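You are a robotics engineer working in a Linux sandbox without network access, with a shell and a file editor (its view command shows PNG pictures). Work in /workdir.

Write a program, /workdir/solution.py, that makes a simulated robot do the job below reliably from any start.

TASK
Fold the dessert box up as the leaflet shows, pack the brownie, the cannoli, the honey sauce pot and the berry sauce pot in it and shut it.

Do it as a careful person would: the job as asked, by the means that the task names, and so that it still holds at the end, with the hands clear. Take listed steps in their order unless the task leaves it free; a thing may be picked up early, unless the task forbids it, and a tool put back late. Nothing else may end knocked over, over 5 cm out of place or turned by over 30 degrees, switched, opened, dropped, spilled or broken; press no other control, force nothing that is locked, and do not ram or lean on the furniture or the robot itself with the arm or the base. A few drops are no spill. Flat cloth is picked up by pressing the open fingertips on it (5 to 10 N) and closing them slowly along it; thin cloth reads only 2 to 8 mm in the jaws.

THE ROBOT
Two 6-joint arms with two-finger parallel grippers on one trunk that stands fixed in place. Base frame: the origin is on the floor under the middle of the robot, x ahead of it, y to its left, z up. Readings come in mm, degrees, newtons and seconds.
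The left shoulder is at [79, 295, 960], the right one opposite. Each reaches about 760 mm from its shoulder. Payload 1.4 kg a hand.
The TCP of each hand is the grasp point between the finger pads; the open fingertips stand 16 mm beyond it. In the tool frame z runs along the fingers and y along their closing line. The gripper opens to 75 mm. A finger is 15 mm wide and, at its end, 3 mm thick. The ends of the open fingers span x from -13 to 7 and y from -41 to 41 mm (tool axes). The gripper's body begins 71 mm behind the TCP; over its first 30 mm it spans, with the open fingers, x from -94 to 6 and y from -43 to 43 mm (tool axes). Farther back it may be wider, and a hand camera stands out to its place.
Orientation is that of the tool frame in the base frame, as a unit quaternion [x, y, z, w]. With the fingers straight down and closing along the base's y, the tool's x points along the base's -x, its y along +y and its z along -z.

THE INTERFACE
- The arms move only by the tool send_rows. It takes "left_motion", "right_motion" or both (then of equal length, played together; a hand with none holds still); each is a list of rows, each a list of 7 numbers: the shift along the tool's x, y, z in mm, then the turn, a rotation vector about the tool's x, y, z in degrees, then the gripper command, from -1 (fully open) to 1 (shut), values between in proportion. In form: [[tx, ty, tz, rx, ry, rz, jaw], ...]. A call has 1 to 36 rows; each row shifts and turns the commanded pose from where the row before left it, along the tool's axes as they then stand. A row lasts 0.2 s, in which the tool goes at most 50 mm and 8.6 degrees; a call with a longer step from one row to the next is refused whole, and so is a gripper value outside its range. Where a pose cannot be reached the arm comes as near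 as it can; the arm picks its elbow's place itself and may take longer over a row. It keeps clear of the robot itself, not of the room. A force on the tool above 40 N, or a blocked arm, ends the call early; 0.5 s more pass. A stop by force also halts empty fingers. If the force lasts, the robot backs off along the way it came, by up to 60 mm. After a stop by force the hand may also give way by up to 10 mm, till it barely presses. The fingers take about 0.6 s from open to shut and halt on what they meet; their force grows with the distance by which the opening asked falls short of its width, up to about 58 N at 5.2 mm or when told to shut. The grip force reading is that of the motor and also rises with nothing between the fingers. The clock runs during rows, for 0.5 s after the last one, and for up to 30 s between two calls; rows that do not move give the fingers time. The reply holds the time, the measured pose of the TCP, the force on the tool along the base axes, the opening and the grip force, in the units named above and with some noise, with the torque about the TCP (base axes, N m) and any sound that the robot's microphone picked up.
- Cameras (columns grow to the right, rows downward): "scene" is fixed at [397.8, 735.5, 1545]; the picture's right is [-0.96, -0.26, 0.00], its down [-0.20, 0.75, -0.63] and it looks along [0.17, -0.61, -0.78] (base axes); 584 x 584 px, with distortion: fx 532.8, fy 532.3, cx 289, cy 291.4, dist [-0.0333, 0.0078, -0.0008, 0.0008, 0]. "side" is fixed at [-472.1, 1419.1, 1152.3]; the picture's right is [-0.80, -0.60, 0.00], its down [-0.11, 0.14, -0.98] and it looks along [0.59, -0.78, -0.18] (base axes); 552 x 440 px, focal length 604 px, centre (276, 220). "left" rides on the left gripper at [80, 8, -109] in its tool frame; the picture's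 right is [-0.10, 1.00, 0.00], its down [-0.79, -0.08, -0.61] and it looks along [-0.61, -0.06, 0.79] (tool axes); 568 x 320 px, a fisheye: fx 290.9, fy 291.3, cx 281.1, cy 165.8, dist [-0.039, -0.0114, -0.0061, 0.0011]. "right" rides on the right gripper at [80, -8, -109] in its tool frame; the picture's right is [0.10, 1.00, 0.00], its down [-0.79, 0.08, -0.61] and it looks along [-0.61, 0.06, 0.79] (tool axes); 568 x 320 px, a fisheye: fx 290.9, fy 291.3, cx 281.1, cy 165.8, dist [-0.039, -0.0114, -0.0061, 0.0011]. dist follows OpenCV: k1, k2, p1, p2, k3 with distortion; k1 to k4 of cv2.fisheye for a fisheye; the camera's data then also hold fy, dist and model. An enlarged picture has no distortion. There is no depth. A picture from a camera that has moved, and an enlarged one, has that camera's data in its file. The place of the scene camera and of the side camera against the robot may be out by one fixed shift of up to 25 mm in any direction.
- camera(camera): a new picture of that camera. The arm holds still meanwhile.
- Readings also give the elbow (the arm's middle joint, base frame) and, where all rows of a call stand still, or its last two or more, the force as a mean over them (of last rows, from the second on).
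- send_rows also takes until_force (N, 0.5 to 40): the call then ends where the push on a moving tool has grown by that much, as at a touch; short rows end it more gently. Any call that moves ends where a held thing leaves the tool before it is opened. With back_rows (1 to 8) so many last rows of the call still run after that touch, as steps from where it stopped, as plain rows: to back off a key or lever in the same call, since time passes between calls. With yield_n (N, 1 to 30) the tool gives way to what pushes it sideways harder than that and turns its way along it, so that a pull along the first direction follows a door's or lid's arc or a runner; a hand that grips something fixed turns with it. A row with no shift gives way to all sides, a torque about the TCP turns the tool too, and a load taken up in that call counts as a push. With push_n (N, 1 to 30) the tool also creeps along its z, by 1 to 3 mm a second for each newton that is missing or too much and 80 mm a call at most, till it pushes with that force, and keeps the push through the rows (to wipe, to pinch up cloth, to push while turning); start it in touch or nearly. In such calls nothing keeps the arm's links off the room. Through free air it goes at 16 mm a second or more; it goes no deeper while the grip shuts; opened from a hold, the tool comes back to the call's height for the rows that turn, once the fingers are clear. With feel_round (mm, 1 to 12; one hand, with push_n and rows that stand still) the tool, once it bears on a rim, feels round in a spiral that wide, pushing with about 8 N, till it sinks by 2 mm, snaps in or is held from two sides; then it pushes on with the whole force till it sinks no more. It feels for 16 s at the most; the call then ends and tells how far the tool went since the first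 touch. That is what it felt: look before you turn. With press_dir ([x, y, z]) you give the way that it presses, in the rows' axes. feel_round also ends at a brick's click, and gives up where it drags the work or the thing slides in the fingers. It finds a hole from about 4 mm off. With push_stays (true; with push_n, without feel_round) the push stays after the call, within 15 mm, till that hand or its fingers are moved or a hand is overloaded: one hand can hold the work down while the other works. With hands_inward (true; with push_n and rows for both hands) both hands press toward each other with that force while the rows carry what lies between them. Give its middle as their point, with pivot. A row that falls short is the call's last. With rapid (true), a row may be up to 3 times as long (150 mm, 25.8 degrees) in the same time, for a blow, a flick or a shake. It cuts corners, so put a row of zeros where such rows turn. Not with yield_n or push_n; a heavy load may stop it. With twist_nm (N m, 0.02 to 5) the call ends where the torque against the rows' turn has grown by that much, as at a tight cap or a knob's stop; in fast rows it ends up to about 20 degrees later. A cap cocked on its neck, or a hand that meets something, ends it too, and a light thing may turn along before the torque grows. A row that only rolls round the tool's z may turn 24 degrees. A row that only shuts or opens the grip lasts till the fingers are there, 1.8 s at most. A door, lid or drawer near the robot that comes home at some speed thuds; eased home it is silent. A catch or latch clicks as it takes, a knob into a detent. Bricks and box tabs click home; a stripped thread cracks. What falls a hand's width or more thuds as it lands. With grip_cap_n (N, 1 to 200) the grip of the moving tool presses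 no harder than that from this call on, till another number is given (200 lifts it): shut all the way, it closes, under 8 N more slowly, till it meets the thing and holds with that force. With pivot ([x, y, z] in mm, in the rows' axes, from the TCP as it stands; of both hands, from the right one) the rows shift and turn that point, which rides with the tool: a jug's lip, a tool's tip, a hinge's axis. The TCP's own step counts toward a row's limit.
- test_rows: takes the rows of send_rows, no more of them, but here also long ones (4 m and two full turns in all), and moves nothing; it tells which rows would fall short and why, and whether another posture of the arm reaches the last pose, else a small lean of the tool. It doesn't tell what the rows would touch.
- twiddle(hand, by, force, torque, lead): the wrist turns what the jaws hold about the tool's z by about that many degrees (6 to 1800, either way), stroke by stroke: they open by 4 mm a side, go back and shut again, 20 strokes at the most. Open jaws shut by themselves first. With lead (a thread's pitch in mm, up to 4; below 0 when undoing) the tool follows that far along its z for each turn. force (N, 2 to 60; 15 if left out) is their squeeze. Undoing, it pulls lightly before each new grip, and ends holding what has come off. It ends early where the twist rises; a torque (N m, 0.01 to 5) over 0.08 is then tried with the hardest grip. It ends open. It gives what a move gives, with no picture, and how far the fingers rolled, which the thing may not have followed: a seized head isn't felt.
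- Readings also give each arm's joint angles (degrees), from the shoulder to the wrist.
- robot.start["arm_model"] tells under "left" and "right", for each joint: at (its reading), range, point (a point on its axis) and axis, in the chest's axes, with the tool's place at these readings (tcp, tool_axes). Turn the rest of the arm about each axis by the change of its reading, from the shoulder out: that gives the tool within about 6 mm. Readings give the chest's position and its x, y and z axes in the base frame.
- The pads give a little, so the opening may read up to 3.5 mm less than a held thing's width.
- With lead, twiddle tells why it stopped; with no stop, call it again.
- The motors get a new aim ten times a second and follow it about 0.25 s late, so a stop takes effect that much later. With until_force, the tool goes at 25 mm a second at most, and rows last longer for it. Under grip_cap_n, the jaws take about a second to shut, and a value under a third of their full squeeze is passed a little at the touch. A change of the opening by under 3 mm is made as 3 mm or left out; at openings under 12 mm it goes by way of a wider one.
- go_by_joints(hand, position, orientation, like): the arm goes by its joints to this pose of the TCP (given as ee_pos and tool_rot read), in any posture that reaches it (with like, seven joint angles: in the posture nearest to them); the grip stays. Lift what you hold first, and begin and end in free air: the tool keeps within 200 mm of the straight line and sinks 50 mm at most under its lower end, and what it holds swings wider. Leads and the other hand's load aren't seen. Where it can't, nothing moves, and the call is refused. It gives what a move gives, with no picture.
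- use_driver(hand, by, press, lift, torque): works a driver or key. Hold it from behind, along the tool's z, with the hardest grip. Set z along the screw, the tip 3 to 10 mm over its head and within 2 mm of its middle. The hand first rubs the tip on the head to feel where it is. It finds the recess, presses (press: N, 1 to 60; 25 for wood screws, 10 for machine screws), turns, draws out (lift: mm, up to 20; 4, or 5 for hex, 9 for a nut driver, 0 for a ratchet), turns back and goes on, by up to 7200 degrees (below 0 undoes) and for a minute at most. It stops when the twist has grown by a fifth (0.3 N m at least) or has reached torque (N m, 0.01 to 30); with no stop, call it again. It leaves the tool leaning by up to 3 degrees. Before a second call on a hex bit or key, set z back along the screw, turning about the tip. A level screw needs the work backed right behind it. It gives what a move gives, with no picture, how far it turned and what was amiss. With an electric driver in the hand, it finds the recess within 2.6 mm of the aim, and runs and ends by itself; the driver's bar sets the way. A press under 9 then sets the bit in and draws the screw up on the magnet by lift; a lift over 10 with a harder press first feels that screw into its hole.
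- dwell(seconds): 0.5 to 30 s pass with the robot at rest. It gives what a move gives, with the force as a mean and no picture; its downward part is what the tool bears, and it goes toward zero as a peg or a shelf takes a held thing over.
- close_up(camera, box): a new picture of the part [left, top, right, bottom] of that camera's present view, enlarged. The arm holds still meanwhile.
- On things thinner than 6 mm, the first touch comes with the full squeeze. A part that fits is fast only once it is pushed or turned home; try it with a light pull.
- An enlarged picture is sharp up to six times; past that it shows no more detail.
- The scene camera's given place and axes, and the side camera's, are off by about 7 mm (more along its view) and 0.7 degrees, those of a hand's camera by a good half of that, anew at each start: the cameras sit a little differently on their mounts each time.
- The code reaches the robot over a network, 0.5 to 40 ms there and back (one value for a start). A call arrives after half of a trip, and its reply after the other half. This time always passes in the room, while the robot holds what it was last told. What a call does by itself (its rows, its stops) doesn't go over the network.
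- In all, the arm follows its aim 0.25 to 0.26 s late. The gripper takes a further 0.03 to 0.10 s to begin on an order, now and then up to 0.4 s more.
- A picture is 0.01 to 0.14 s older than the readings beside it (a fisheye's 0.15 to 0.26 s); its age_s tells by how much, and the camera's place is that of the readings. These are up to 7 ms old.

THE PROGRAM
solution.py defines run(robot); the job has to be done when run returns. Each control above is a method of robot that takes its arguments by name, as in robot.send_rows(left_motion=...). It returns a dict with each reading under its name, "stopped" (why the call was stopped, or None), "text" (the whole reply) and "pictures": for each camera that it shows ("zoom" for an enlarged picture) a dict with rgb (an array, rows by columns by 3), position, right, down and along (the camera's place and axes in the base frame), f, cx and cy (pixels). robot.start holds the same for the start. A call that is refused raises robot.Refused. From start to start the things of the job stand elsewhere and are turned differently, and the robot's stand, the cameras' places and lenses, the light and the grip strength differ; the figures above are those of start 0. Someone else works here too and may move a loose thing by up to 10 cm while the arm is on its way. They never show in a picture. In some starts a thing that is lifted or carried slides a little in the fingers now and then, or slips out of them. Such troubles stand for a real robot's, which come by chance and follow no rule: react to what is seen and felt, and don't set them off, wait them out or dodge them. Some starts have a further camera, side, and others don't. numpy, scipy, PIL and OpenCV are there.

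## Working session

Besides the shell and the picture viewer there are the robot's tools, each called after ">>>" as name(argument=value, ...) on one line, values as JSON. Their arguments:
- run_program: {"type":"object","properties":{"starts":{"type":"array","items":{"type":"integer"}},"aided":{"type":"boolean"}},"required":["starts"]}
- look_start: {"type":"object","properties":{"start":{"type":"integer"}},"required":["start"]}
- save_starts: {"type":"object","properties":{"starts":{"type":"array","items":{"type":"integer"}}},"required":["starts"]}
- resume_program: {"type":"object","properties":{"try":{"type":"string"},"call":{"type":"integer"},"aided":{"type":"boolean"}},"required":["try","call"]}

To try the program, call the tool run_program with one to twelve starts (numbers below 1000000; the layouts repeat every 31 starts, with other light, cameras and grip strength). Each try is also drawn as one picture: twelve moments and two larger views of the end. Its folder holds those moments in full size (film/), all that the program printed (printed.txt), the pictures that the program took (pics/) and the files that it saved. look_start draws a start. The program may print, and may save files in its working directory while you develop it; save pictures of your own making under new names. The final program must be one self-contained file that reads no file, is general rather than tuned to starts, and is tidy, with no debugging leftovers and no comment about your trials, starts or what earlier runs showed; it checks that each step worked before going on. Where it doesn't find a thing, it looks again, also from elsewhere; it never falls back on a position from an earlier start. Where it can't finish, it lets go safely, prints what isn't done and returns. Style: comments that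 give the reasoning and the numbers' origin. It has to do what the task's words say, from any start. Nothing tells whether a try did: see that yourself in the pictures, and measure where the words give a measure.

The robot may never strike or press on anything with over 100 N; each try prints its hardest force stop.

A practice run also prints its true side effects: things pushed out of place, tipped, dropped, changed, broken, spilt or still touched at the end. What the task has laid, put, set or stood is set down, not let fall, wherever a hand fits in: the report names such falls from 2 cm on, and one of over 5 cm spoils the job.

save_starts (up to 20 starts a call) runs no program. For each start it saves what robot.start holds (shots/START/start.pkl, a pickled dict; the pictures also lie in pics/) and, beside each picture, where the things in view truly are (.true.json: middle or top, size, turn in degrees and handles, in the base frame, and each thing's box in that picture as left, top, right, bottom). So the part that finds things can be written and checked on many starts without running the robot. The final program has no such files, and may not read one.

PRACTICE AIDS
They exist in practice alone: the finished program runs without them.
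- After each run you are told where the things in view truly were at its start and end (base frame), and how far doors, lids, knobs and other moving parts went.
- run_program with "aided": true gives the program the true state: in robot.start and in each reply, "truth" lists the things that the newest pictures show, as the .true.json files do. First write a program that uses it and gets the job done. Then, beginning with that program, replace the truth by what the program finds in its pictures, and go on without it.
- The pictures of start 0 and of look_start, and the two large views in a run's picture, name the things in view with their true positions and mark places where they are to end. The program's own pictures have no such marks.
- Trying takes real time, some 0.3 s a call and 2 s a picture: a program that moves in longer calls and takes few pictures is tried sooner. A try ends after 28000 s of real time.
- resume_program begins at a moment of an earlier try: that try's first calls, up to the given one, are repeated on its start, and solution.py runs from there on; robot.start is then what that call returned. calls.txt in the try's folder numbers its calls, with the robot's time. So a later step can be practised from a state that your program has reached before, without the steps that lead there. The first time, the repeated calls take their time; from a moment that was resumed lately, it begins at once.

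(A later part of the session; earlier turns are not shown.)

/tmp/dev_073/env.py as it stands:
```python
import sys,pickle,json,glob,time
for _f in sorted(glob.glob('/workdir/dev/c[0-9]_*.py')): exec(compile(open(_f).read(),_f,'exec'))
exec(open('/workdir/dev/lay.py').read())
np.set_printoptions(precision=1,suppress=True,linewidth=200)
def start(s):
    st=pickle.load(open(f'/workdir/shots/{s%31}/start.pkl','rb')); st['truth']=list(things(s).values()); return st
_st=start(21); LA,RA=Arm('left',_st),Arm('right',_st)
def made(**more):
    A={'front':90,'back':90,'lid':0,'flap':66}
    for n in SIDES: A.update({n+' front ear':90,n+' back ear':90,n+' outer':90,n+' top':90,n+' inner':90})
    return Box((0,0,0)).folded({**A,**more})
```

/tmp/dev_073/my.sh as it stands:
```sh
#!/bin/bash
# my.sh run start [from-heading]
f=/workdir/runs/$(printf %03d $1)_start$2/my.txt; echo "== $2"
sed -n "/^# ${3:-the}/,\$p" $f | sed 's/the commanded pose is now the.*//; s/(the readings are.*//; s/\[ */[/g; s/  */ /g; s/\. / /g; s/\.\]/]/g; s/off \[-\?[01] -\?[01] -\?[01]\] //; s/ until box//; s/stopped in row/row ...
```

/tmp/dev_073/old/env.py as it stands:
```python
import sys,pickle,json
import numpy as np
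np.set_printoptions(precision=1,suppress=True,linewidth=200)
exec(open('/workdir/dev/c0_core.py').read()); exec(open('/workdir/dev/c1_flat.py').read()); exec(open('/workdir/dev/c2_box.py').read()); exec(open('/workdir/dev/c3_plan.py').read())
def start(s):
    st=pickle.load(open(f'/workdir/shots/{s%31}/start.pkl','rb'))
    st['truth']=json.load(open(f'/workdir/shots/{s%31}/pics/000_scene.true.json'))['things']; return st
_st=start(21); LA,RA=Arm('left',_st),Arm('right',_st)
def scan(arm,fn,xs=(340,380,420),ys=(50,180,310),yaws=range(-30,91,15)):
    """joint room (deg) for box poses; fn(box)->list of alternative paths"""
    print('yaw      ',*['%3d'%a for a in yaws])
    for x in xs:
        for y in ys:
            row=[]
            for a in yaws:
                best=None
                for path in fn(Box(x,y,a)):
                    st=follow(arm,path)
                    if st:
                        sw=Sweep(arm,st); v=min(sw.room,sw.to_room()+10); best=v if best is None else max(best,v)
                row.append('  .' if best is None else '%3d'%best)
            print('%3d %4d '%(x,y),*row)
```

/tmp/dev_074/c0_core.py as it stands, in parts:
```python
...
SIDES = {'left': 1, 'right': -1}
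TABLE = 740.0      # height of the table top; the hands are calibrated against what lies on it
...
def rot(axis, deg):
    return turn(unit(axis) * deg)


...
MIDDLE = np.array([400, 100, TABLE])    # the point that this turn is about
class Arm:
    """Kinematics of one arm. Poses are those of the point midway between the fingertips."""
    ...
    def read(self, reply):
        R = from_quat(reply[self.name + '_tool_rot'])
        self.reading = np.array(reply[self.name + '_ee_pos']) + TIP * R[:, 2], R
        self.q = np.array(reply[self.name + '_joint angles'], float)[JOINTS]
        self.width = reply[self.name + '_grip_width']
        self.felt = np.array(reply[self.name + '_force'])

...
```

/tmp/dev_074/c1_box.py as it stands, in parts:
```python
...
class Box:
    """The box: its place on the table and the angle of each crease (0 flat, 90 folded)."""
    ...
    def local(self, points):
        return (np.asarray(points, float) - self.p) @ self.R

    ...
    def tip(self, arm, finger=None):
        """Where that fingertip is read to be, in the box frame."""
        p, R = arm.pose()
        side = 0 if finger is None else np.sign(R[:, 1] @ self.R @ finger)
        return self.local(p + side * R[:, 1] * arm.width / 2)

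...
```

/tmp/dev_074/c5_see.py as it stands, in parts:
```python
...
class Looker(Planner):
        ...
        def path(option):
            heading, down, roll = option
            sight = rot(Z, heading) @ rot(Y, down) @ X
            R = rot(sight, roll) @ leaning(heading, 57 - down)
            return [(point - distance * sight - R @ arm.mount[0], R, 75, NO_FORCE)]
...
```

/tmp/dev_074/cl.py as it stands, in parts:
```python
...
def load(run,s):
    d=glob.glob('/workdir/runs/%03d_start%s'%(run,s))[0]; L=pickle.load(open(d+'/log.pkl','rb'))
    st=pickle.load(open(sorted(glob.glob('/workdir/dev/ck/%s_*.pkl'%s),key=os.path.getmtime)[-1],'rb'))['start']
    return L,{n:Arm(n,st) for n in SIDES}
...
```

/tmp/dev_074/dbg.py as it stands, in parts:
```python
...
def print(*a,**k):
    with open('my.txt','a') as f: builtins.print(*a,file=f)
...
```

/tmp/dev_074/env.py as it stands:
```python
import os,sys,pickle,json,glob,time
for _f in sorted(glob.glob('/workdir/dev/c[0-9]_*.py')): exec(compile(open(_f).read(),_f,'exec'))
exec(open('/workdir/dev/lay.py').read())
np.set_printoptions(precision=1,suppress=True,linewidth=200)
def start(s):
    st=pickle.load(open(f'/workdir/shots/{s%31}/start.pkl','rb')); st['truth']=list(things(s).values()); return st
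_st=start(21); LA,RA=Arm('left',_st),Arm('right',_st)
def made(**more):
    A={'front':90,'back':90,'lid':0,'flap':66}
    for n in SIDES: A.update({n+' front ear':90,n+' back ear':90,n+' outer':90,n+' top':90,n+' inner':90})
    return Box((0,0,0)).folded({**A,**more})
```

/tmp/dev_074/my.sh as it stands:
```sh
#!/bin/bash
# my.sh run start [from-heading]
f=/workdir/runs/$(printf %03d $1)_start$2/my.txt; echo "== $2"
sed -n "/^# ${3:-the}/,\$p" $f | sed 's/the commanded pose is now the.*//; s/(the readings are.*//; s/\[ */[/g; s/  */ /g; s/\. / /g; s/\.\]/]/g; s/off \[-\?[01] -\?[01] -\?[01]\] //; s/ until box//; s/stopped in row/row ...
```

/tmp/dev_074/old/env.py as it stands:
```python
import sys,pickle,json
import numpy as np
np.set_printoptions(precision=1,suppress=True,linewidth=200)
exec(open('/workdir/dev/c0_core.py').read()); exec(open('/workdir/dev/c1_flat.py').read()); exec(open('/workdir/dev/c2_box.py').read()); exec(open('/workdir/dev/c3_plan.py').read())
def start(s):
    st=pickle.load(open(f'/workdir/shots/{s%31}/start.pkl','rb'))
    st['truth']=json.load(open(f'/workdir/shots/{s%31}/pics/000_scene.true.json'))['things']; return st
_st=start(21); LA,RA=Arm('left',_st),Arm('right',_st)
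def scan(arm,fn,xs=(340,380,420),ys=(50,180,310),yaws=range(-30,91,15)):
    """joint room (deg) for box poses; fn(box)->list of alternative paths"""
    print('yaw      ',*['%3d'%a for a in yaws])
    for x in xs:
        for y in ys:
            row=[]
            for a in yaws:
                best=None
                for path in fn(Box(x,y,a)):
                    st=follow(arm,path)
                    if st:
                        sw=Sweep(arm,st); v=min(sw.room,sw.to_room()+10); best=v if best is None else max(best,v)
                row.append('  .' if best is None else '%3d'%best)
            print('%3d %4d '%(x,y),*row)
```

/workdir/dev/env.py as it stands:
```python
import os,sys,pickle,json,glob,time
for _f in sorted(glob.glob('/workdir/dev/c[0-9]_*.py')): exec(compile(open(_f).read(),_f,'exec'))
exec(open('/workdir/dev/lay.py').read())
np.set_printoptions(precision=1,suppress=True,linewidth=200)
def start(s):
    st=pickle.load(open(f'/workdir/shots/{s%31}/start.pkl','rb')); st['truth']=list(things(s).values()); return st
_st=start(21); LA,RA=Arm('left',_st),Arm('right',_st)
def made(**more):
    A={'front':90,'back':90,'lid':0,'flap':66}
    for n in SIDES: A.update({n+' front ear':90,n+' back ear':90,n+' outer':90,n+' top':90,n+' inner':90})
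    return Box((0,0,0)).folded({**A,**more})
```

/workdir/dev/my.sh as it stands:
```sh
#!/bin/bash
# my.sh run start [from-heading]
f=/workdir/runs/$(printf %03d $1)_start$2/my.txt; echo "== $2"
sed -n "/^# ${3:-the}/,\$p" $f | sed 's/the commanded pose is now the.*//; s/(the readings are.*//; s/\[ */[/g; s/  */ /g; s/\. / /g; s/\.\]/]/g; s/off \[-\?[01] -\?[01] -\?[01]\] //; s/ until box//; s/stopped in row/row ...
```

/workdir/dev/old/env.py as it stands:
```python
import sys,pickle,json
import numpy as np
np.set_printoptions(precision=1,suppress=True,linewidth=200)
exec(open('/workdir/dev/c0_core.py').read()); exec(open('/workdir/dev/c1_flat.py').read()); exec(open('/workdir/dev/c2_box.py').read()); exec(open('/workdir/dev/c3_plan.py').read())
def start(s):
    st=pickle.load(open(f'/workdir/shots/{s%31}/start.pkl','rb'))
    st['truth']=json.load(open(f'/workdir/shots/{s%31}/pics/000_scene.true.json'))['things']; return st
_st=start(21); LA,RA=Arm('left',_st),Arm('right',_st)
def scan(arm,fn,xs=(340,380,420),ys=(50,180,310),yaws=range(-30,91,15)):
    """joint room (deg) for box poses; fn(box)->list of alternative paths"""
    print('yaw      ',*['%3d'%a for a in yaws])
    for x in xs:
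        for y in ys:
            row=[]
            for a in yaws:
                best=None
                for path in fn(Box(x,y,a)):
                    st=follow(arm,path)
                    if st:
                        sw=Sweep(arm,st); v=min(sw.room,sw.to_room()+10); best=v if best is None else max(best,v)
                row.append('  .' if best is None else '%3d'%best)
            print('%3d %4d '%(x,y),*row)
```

```bash
cd /workdir; export OMP_NUM_THREADS=1 OPENBLAS_NUM_THREADS=1; python3 dev/strokes.py 73 74 | grep fro; W=150 dev/my.sh 74 93 finding | head -40; W=150 dev/my.sh 74 123 finding | head -24
```

```text
 62 fro l | th    1 z  7 fz  5 w75 | th    7 z 10 fz  8 w60 | th    5 z 15 fz 47 w59  ang  34 slid  30 x486 room 5
 63 fro l | th   -2 z  4 fz  1 w75 | th    3 z  4 fz  1 w61 | th    7 z 10 fz 50 w60  ang  42 slid  -5 x347 room 24
 65 fro l | th   -5 z  5 fz  0 w74 | th   -0 z  3 fz  0 w62 | th    2 z  7 fz 47 w62  ang  41 slid  -3 x337 room 22
 68 fro l | th   -3 z  0 fz -4 w75 | th    0 z  1 fz -2 w69 | th   -1 z 14 fz  9 w75  ang   0 slid   0 x375 room 36
 71 fro l | th   -3 z -1 fz -5 w75 | th    0 z -2 fz -5 w60 | th    3 z  3 fz 39 w60  ang  38 slid   9 x333 room 28
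 74 fro l | th   -2 z  4 fz  1 w75 | th   -0 z  3 fz  0 w64 | th   -0 z  7 fz 47 w62  ang  41 slid  -4 x450 room 27
 76 fro l | th   -2 z  5 fz  1 w75 | th   -2 z  8 fz  4 w73 | th   -3 z 10 fz 21 w20  ang   0 slid   0 x464 room 15
 79 fro l | th   -4 z  1 fz -4 w75 | th   -4 z  1 fz -3 w74 | th    5 z 11 fz 49 w61  ang  39 slid   2 x475 room 12
 81 fro l | th    0 z  2 fz -0 w75 | th    8 z  6 fz  3 w55 | th   11 z  8 fz 17 w52  ang   0 slid  -5 x407 room 16
 83 fro l | th   -5 z  1 fz -3 w75 | th    7 z  1 fz -2 w57 | th    9 z 10 fz 47 w56  ang  43 slid  -4 x373 room 20
 85 fro l | th    0 z  1 fz -1 w75 | th    9 z  4 fz  1 w57 | th   11 z 12 fz 49 w55  ang  43 slid  -5 x384 room 14
 88 fro l | th    0 z  5 fz  3 w75 | th    2 z  9 fz  6 w61 | th    2 z 12 fz 51 w60  ang  41 slid  -8 x434 room 18
100 fro l | th   -1 z  2 fz -2 w75 | th   11 z  3 fz -0 w54 | th   15 z  7 fz  8 w 3  ang   0 slid  -3 x420 room 16
102 fro l | th   -4 z  0 fz -4 w74 | th    1 z -1 fz -4 w60 | th    3 z  5 fz 43 w60  ang  41 slid  -2 x333 room 28
117 fro l | th   -4 z  3 fz -1 w75 | th   -6 z  3 fz -0 w72 | th   -1 z  9 fz 24 w25  ang   8 slid  -2 x321 room 19
118 fro l | th   -2 z  2 fz -3 w74 | th   -5 z  5 fz -1 w69 | th    5 z  7 fz 21 w24  ang  12 slid  -3 x371 room 17
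120 fro l | th   -5 z  2 fz -4 w74 | th    1 z -1 fz -3 w62 | th    5 z  5 fz 44 w61  ang  41 slid   0 x412 room 17
121 fro l | th   -2 z  2 fz -1 w75 | th    5 z  4 fz  1 w60 | th    7 z 10 fz 45 w58  ang  38 slid  -4 x433 room 19
122 fro l | th   -4 z  2 fz -1 w75 | th   -2 z  2 fz -1 w66 | th    3 z  8 fz 45 w63  ang  39 slid  -3 x420 room 15
123 fro l | th   -2 z  2 fz -3 w75 | th   10 z  3 fz -0 w54 | th   16 z  8 fz 10 w 4  ang   0 slid  -2 x383 room 17
 93 fro l | th   -2 z  7 fz  5 w75 | th    7 z 10 fz  8 w61 | th    8 z 14 fz 20 w16  ang   0 slid  29 x485 room 16
 98 fro l | th   -1 z  2 fz -0 w75 | th    8 z  4 fz  1 w59 | th    9 z 10 fz 46 w58  ang  39 slid  -5 x411 room 16
 99 fro l | th   -4 z -1 fz -5 w74 | th    3 z -1 fz -4 w60 | th    7 z  4 fz 37 w60  ang  35 slid  25 x373 room 18
== 93
# finding the blank
found [485 248.8 8.7] T [1.3 -4.9 -0.3] edge 340.0 ['scene', 'side'] cpu 4
 3 attempt (484,249,8) off(0,1,0) call 36 t65
# the front wall
 [raise_front -1]
trying again: the finger has slipped off the edge of the card
 5 attempt (512,244,7) off(28,-5,-2) F=0 call 48 t83
 [raise_front -16]
trying again: the finger has slipped off the edge of the card
 7 attempt (509,244,7) off(-2,-1,0) F=0 call 60 t100
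 [raise_front -15]
trying again: the finger has slipped off the edge of the card
 9 attempt (503,245,7) off(-7,2,0) F=1 call 72 t118
 [raise_front -12]
 !! 80 curl row 3 (left hand): the force on the tool passed its limit at 40 N 
 11 attempt (509,246,6) off(6,1,0) F=1 call 84 t132
 [raise_front -17]
trying again: the finger has slipped off the edge of the card
 13 attempt (505,248,6) off(-4,2,0) F=1 call 97 t148
 [raise_front -15]
trying again: the finger has slipped off the edge of the card
 15 attempt (501,245,6) off(-4,-3,0) F=0 call 109 t166
STOPPED it did not take in 6 tries
== 123
# finding the blank
found [383.4 222 -8 ] T [-0.7 -2 -0 ] edge 236.0 ['scene', 'side'] cpu 3
 3 attempt (383,222,-8) off(0,1,0) call 36 t64
# the front wall
trying again: the finger has slipped off the edge of the card
 5 attempt (381,223,-7) off(-2,0,0) F=1 call 48 t82
trying again: the finger has slipped off the edge of the card
 7 attempt (380,223,-7) off(-1,0,0) F=1 call 60 t102
trying again: the finger has slipped off the edge of the card
 9 attempt (378,223,-8) off(-2,0,0) F=1 call 72 t123
trying again: the finger has slipped off the edge of the card
 11 attempt (376,224,-7) off(-2,1,0) F=1 call 84 t143
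 !! 96 curl row 12 (left hand): the force on the tool passed its limit at 40 N 
 13 attempt (374,224,-7) off(-2,0,0) F=23 call 100 t170
 15 attempt (354,228,-7) off(1,1,0) F=90 call 116 t198
# the tuck flap
 site (385,186,50) 15/34 n6
 16 release (388,242,19) off(19,6,-1) F=64 
 18 release (386,186,49) off(2,1,0) F=65 
trying again: the finger has slipped off the edge of the card
 20 attempt (376,176,51) off(-11,-10,2) tuck=2 call 147 t248
 22 attempt (366,181,51) off(-9,5,-1) tuck=70 call 170 t298
# the back wall
```

```bash
cd /workdir; export OMP_NUM_THREADS=1 OPENBLAS_NUM_THREADS=1; cat > /tmp/st2.py <<'E'
exec(open('/workdir/dev/env.py').read())
EDGE=[340,190,240,190,240,240,240,290,190,190,190,290,290,290,340,190,290,340,240,240,290,240,340,240,190,240,290,240,290,290,240]
out_=[]
for run in range(66,75):
  for d in sorted(glob.glob('/workdir/runs/%03d_start*'%int(run))):
    s=int(d.split('start')[1])
    if not os.path.exists(d+'/log.pkl'): continue
    L=pickle.load(open(d+'/log.pkl','rb')); sp=glob.glob('/workdir/dev/ck/%s_*.pkl'%s); st=pickle.load(open(sp[0],'rb'))['start'] if sp else start(s)
    C=[e for e in L if e['where'][0][0]=='curl' and e['where'][1][0]=='raise_front']
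    if not C or not C[0]['box'][2:] or 'T' not in C[0]: continue
    first=min(e['where'][0][1] for e in C); A={n:Arm(n,st) for n in SIDES}; k=0
    for i,e in enumerate(C):
        if e['where'][0][1]!=first+2 or len(C)<i+3: continue
        n=max(SIDES,key=lambda n:np.abs(e['arms'][n][1]).sum()); arm=A[n]; out=-X; o='%d %3d %d %s '%(run,s,k,n[0]); b0=None; k+=1
        for f in C[i:i+3]:
            t=f['box']; T=f['T']; box=Box((*(rot(Z,T[2])@(np.array([*t[:2],TABLE])-MIDDLE)+MIDDLE)[:2]+T[:2],t[3]+T[2]))
            arm.goal,arm.force,arm.gap,arm.errors=f['arms'][n]; arm.read(f['r']); th=box.tip(arm,-out); fi=box.tip(arm,out)
            if b0 is None: fx=box(fi)[0]-T[0]-EDGE[s%31]; o+='y%3.0f '%th[1]
            b0=b0 or box
            o+='| th %3.0f w%2.0f '%(abs(th[0])-64,arm.width)
        out_.append((fx,o+'ang %3.0f slid %3.0f x%.0f'%(f['angles']['front'],b0.local(box.p)[0],b0.p[0])))
for fx,o in sorted(out_): print('%4.0f'%fx,o)
E
python3 /tmp/st2.py
```

```text
Traceback (most recent call last):
  File "/tmp/st2.py", line 9, in <module>
    C=[e for e in L if e['where'][0][0]=='curl' and e['where'][1][0]=='raise_front']
                       ~^^^^^^^^^
KeyError: 'where'
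```

```bash
cd /workdir; export OMP_NUM_THREADS=1 OPENBLAS_NUM_THREADS=1; sed -i "s/range(66,75)/range(70,75)/; s/C=\[e for e in L if e\['where'\]/C=[e for e in L if 'where' in e and e['where']/" /tmp/st2.py; python3 /tmp/st2.py
```

```text
 -28 72  44 0 l y 55 | th  -2 w74 | th  -1 w67 | th   8 w61 ang  41 slid   1 x373
 -27 72  44 1 l y 55 | th  -2 w74 | th  -3 w55 | th   5 w 3 ang 120 slid   0 x374
 -25 71  44 0 l y 56 | th  -5 w75 | th  -6 w73 | th   4 w64 ang  44 slid   0 x373
 -14 71  35 0 l y-39 | th  -4 w75 | th  -4 w68 | th   7 w61 ang  40 slid   2 x358
 -14 70  35 0 l y-39 | th  -4 w75 | th  -4 w70 | th   9 w46 ang  14 slid   5 x358
 -12 71  35 1 l y-39 | th  -3 w75 | th  -4 w61 | th   4 w36 ang  91 slid  -1 x361
  -7 74 100 1 l y 37 | th   1 w75 | th  12 w52 | th  16 w 0 ang   0 slid  -5 x417
  -6 74 100 2 l y 57 | th  -2 w75 | th  -2 w67 | th   5 w61 ang  38 slid  -5 x412
  -6 73  79 0 l y 57 | th  -4 w75 | th  -4 w74 | th   5 w61 ang  39 slid   2 x475
  -4 74 118 0 l y 56 | th  -2 w74 | th  -5 w69 | th   5 w24 ang  12 slid  -3 x371
  -1 73  76 0 l y-39 | th  -2 w75 | th  -2 w73 | th  -3 w20 ang   0 slid   0 x464
  -1 73  85 0 l y-40 | th   0 w75 | th   9 w57 | th  11 w55 ang  43 slid  -5 x384
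  -0 73  76 1 l y 36 | th  -4 w75 | th  -3 w74 | th  -2 w20 ang   0 slid  -1 x466
  -0 73  76 2 l y 56 | th  -5 w75 | th  -4 w74 | th  -2 w15 ang   0 slid   1 x466
   1 74 123 2 l y-39 | th  -3 w75 | th  10 w55 | th  15 w 0 ang   0 slid  -2 x380
   2 73  76 3 l y-39 | th  -3 w75 | th   1 w64 | th   3 w61 ang   1 slid   3 x466
   2 74 100 0 l y 58 | th  -1 w75 | th  11 w54 | th  15 w 3 ang   0 slid  -3 x420
   3 71  33 0 l y 37 | th  -3 w75 | th  -2 w66 | th   4 w63 ang  41 slid  -4 x375
   4 73  76 4 l y 55 | th  -1 w75 | th   7 w59 | th   9 w57 ang  43 slid  -6 x475
   6 73  83 1 l y 36 | th  -4 w74 | th  -1 w54 | th   1 w 9 ang 116 slid  -7 x369
   7 74 123 5 l y 54 | th  -2 w75 | th   3 w56 | th   7 w56 ang  63 slid  -6 x374
  10 73  83 0 l y 53 | th  -5 w75 | th   7 w57 | th   9 w56 ang  43 slid  -4 x373
  11 71  38 0 l y 54 | th  -5 w75 | th  -8 w73 | th  -5 w25 ang   0 slid   0 x427
  11 74 123 4 l y 54 | th  -3 w74 | th   3 w62 | th   7 w61 ang  41 slid  -1 x376
  11 71  42 0 l y 57 | th  -3 w75 | th   5 w59 | th   7 w58 ang  42 slid  -1 x440
  12 74 123 3 l y 56 | th  -2 w75 | th   9 w56 | th  16 w 0 ang   0 slid  -2 x378
  13 73  62 0 l y-38 | th   1 w75 | th   7 w60 | th   5 w59 ang  34 slid  30 x486
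  14 74  93 0 l y-38 | th  -2 w75 | th   7 w61 | th   8 w16 ang   0 slid  29 x485
  15 74 123 1 l y 55 | th  -2 w75 | th  12 w53 | th  17 w 0 ang   0 slid  -2 x381
  15 74  98 1 l y 55 | th   3 w75 | th   1 w53 | th   3 w13 ang 114 slid -13 x401
  17 74 123 0 l y 54 | th  -2 w75 | th  10 w54 | th  16 w 4 ang   0 slid  -2 x383
  19 73  74 0 l y 53 | th  -2 w75 | th  -0 w64 | th  -0 w62 ang  41 slid  -4 x450
  22 74 122 0 l y 54 | th  -4 w75 | th  -2 w66 | th   3 w63 ang  39 slid  -3 x420
  23 74 117 0 l y 57 | th  -4 w75 | th  -6 w72 | th  -1 w25 ang   8 slid  -2 x321
  24 74  93 4 l y 53 | th   0 w75 | th   6 w60 | th   7 w13 ang   0 slid  -3 x509
  25 74  93 2 l y 36 | th   1 w75 | th   9 w57 | th  10 w 0 ang   0 slid  -6 x510
  25 71  36 1 l y 56 | th   0 w75 | th   3 w60 | th   6 w58 ang  41 slid  -3 x406
  27 71  36 0 l y 54 | th   0 w75 | th   5 w60 | th   9 w12 ang   0 slid  -3 x408
  28 73  68 2 l y 52 | th  -3 w74 | th  -1 w50 | th  -0 w 3 ang 121 slid  -7 x366
  29 74  98 0 l y 56 | th  -1 w75 | th   8 w59 | th   9 w58 ang  39 slid  -5 x411
  30 73  68 1 l y 34 | th  -3 w75 | th   3 w59 | th   7 w59 ang  42 slid  -4 x375
  32 74  93 3 l y-40 | th  -1 w75 | th   3 w64 | th   3 w63 ang   2 slid   0 x504
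  33 74  93 5 l y-34 | th   1 w75 | th  11 w55 | th  12 w 0 ang   0 slid  -7 x508
  36 74  99 0 l y 53 | th  -4 w74 | th   3 w60 | th   7 w60 ang  35 slid  25 x373
  36 74 120 0 l y 53 | th  -5 w74 | th   1 w62 | th   5 w61 ang  41 slid   0 x412
  37 73  68 0 l y 55 | th  -3 w75 | th   0 w69 | th  -1 w75 ang   0 slid   0 x375
  39 73  81 1 l y 36 | th  -2 w75 | th   5 w60 | th   5 w59 ang  41 slid  -4 x404
  40 71  41 0 l y-41 | th  -7 w75 | th  -6 w67 | th  -4 w14 ang   0 slid  -2 x316
  41 74  93 1 l y-36 | th  -2 w75 | th   6 w60 | th   7 w13 ang   0 slid  -3 x513
  41 74 121 0 l y 53 | th  -2 w75 | th   5 w60 | th   7 w58 ang  38 slid  -4 x433
  41 73  71 0 l y-38 | th  -3 w75 | th   0 w60 | th   3 w60 ang  38 slid   9 x333
  42 71  47 0 l y 54 | th  -9 w75 | th  -8 w70 | th  -4 w24 ang   0 slid   1 x444
  42 73  63 0 l y-38 | th  -2 w75 | th   3 w61 | th   7 w60 ang  42 slid  -5 x347
  43 73  81 0 l y 58 | th   0 w75 | th   8 w55 | th  11 w52 ang   0 slid  -5 x407
  43 74 102 0 l y-40 | th  -4 w74 | th   1 w60 | th   3 w60 ang  41 slid  -2 x333
  44 73  88 0 l y 51 | th   0 w75 | th   2 w61 | th   2 w60 ang  41 slid  -8 x434
  45 73  65 0 l y-40 | th  -5 w74 | th  -0 w62 | th   2 w62 ang  41 slid  -3 x337
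  45 74 120 1 l y 35 | th  -3 w74 | th   0 w56 | th   2 w55 ang  67 slid  -6 x414
  54 71  41 1 l y-41 | th  -4 w74 | th  -4 w67 | th  -3 w65 ang  41 slid  -1 x327
  54 71  39 0 l y-39 | th  -3 w75 | th   1 w62 | th   2 w62 ang  40 slid  -3 x327
```

```bash
cd /workdir; export OMP_NUM_THREADS=1 OPENBLAS_NUM_THREADS=1; python3 dev/strokes.py 71 72 73 74 | grep fla; grep -c "slipped off the edge" runs/07[34]_start*/my.txt | tr '\n' ' '
```

```text
 33 fla l | th   -3 z  6 fz  4 w75 | th   -3 z  7 fz  5 w65 | th    7 z 13 fz 38 w34  ang  16 slid   4 x382 room 59
 35 fla l | th   -1 z  8 fz  7 w75 | th    2 z  7 fz  5 w60 | th   10 z 15 fz 56 w54  ang  49 slid   5 x367 room 53
 36 fla l | th   -3 z  6 fz  4 w75 | th   -2 z  8 fz  7 w65 | th    9 z 14 fz 37 w30  ang  16 slid   3 x390 room 57
 38 fla l | th   -7 z  4 fz  1 w74 | th   -4 z  7 fz  6 w64 | th    8 z 17 fz 38 w27  ang  11 slid   4 x417 room 59
 39 fla l | th   -0 z 12 fz 10 w75 | th   -8 z 19 fz 14 w75 | th   -5 z  9 fz  5 w75  ang   0 slid   1 x349 room 27
 41 fla l | th   -2 z  5 fz  2 w74 | th    4 z  5 fz  3 w63 | th   11 z 12 fz 27 w21  ang   0 slid  11 x330 room 49
 42 fla l | th   -4 z  6 fz  4 w75 | th   -4 z  8 fz  6 w67 | th    6 z 18 fz 42 w33  ang  12 slid   3 x401 room 52
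 44 fla l | th   -2 z  7 fz  5 w75 | th   -0 z  6 fz  5 w65 | th    8 z 15 fz 38 w31  ang  15 slid   2 x385 room 58
 47 fla l | th   -4 z 10 fz  9 w75 | th    3 z  8 fz  6 w63 | th   13 z 18 fz 28 w13  ang   0 slid   7 x419 room 57
 44 fla l | th   -2 z  6 fz  5 w75 | th    1 z  4 fz  3 w62 | th    8 z 14 fz 37 w32  ang  16 slid   3 x384 room 58
 63 fla l | th   -5 z  8 fz  5 w74 | th    2 z  5 fz  3 w59 | th   10 z 14 fz 41 w36  ang  14 slid  11 x392 room 60
 65 fla l | th   -5 z 11 fz  8 w74 | th    1 z  9 fz  8 w62 | th    8 z 16 fz 57 w54  ang  50 slid   4 x390 room 54
 68 fla l | th   -3 z  6 fz  3 w75 | th    8 z  3 fz  1 w55 | th   12 z 10 fz 28 w24  ang   6 slid  20 x378 room 56
 71 fla l | th   -7 z  5 fz -0 w74 | th    4 z  4 fz  2 w59 | th   10 z 10 fz 51 w54  ang  48 slid  15 x388 room 58
 74 fla l | th   -1 z 13 fz 10 w75 | th   15 z  8 fz  7 w48 | th   17 z 16 fz 35 w25  ang   2 slid  12 x385 room 60
 76 fla l | th   -5 z  8 fz  5 w75 | th    5 z  8 fz  6 w59 | th    5 z 18 fz 59 w54  ang  50 slid   1 x449 room 58
 79 fla l | th   -5 z  7 fz  4 w74 | th    2 z  8 fz  6 w62 | th    9 z 19 fz 35 w21  ang   8 slid   1 x437 room 60
 81 fla l | th   -1 z  8 fz  6 w75 | th   11 z  6 fz  5 w55 | th   10 z 14 fz 56 w54  ang  48 slid  14 x395 room 62
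 83 fla l | th   -5 z  8 fz  4 w75 | th    3 z  4 fz  2 w62 | th    7 z 12 fz 53 w55  ang  48 slid  10 x397 room 55
 85 fla l | th   -8 z 10 fz  4 w74 | th    2 z  7 fz  6 w59 | th    5 z 14 fz 57 w55  ang  51 slid   5 x391 room 57
 88 fla l | th  -11 z 13 fz  6 w74 | th   -1 z 12 fz 10 w61 | th    8 z 22 fz 43 w28  ang  11 slid   5 x402 room 53
100 fla l | th   -7 z 10 fz  5 w74 | th    1 z 10 fz  9 w60 | th    7 z 20 fz 61 w54  ang  49 slid   2 x406 room 58
102 fla l | th   -8 z  6 fz  1 w74 | th    4 z  5 fz  3 w60 | th   10 z 10 fz 52 w54  ang  49 slid  14 x393 room 58
117 fla l | th   -9 z  8 fz  3 w74 | th   -1 z  8 fz  6 w66 | th   11 z 15 fz 39 w32  ang  16 slid  10 x383 room 58
118 fla l | th   -4 z 14 fz 10 w74 | th    4 z 11 fz 10 w58 | th    8 z 21 fz 63 w54  ang  50 slid  -1 x398 room 56
120 fla l | th   -7 z  3 fz -1 w74 | th   -0 z  4 fz  2 w63 | th   10 z 11 fz 28 w23  ang   6 slid  11 x379 room 56
121 fla l | th   -8 z 11 fz  7 w75 | th   -2 z  8 fz  6 w61 | th    7 z 15 fz 57 w54  ang  50 slid   8 x404 room 60
122 fla l | th   -6 z  7 fz  3 w74 | th    3 z  8 fz  6 w60 | th    8 z 16 fz 34 w23  ang   9 slid   3 x412 room 55
123 fla l | th   -5 z 11 fz  8 w75 | th    6 z  8 fz  6 w55 | th   14 z 19 fz 26 w10  ang   0 slid   9 x386 room 53
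 98 fla l | th   -8 z  9 fz  4 w74 | th   -0 z  8 fz  6 w60 | th    6 z 15 fz 58 w55  ang  50 slid   5 x392 room 56
 99 fla l | th   -3 z  5 fz  1 w74 | th    7 z  2 fz -1 w56 | th   12 z  9 fz 28 w27  ang   6 slid  20 x389 room 59
runs/073_start62/my.txt:0 runs/073_start63/my.txt:0 runs/073_start65/my.txt:0 runs/073_start68/my.txt:0 runs/073_start71/my.txt:0 runs/073_start74/my.txt:0 runs/073_start76/my.txt:3 runs/073_start79/my.txt:1 runs/073_start81/my.txt:0 runs/073_start83/my.txt:0 runs/073_start85/my.txt:0 runs/073_start88/my.txt:0 runs/074_start100/my.txt:2 runs/074_start102/my.txt:0 runs/074_start115/my.txt:0 runs/074_start117/my.txt:0 runs/074_start118/my.txt:0 runs/074_start120/my.txt:0 runs/074_start121/my.txt:0 runs/074_start122/my.txt:0 runs/074_start123/my.txt:5 runs/074_start93/my.txt:5 runs/074_start98/my.txt:0 runs/074_start99/my.txt:0 
```

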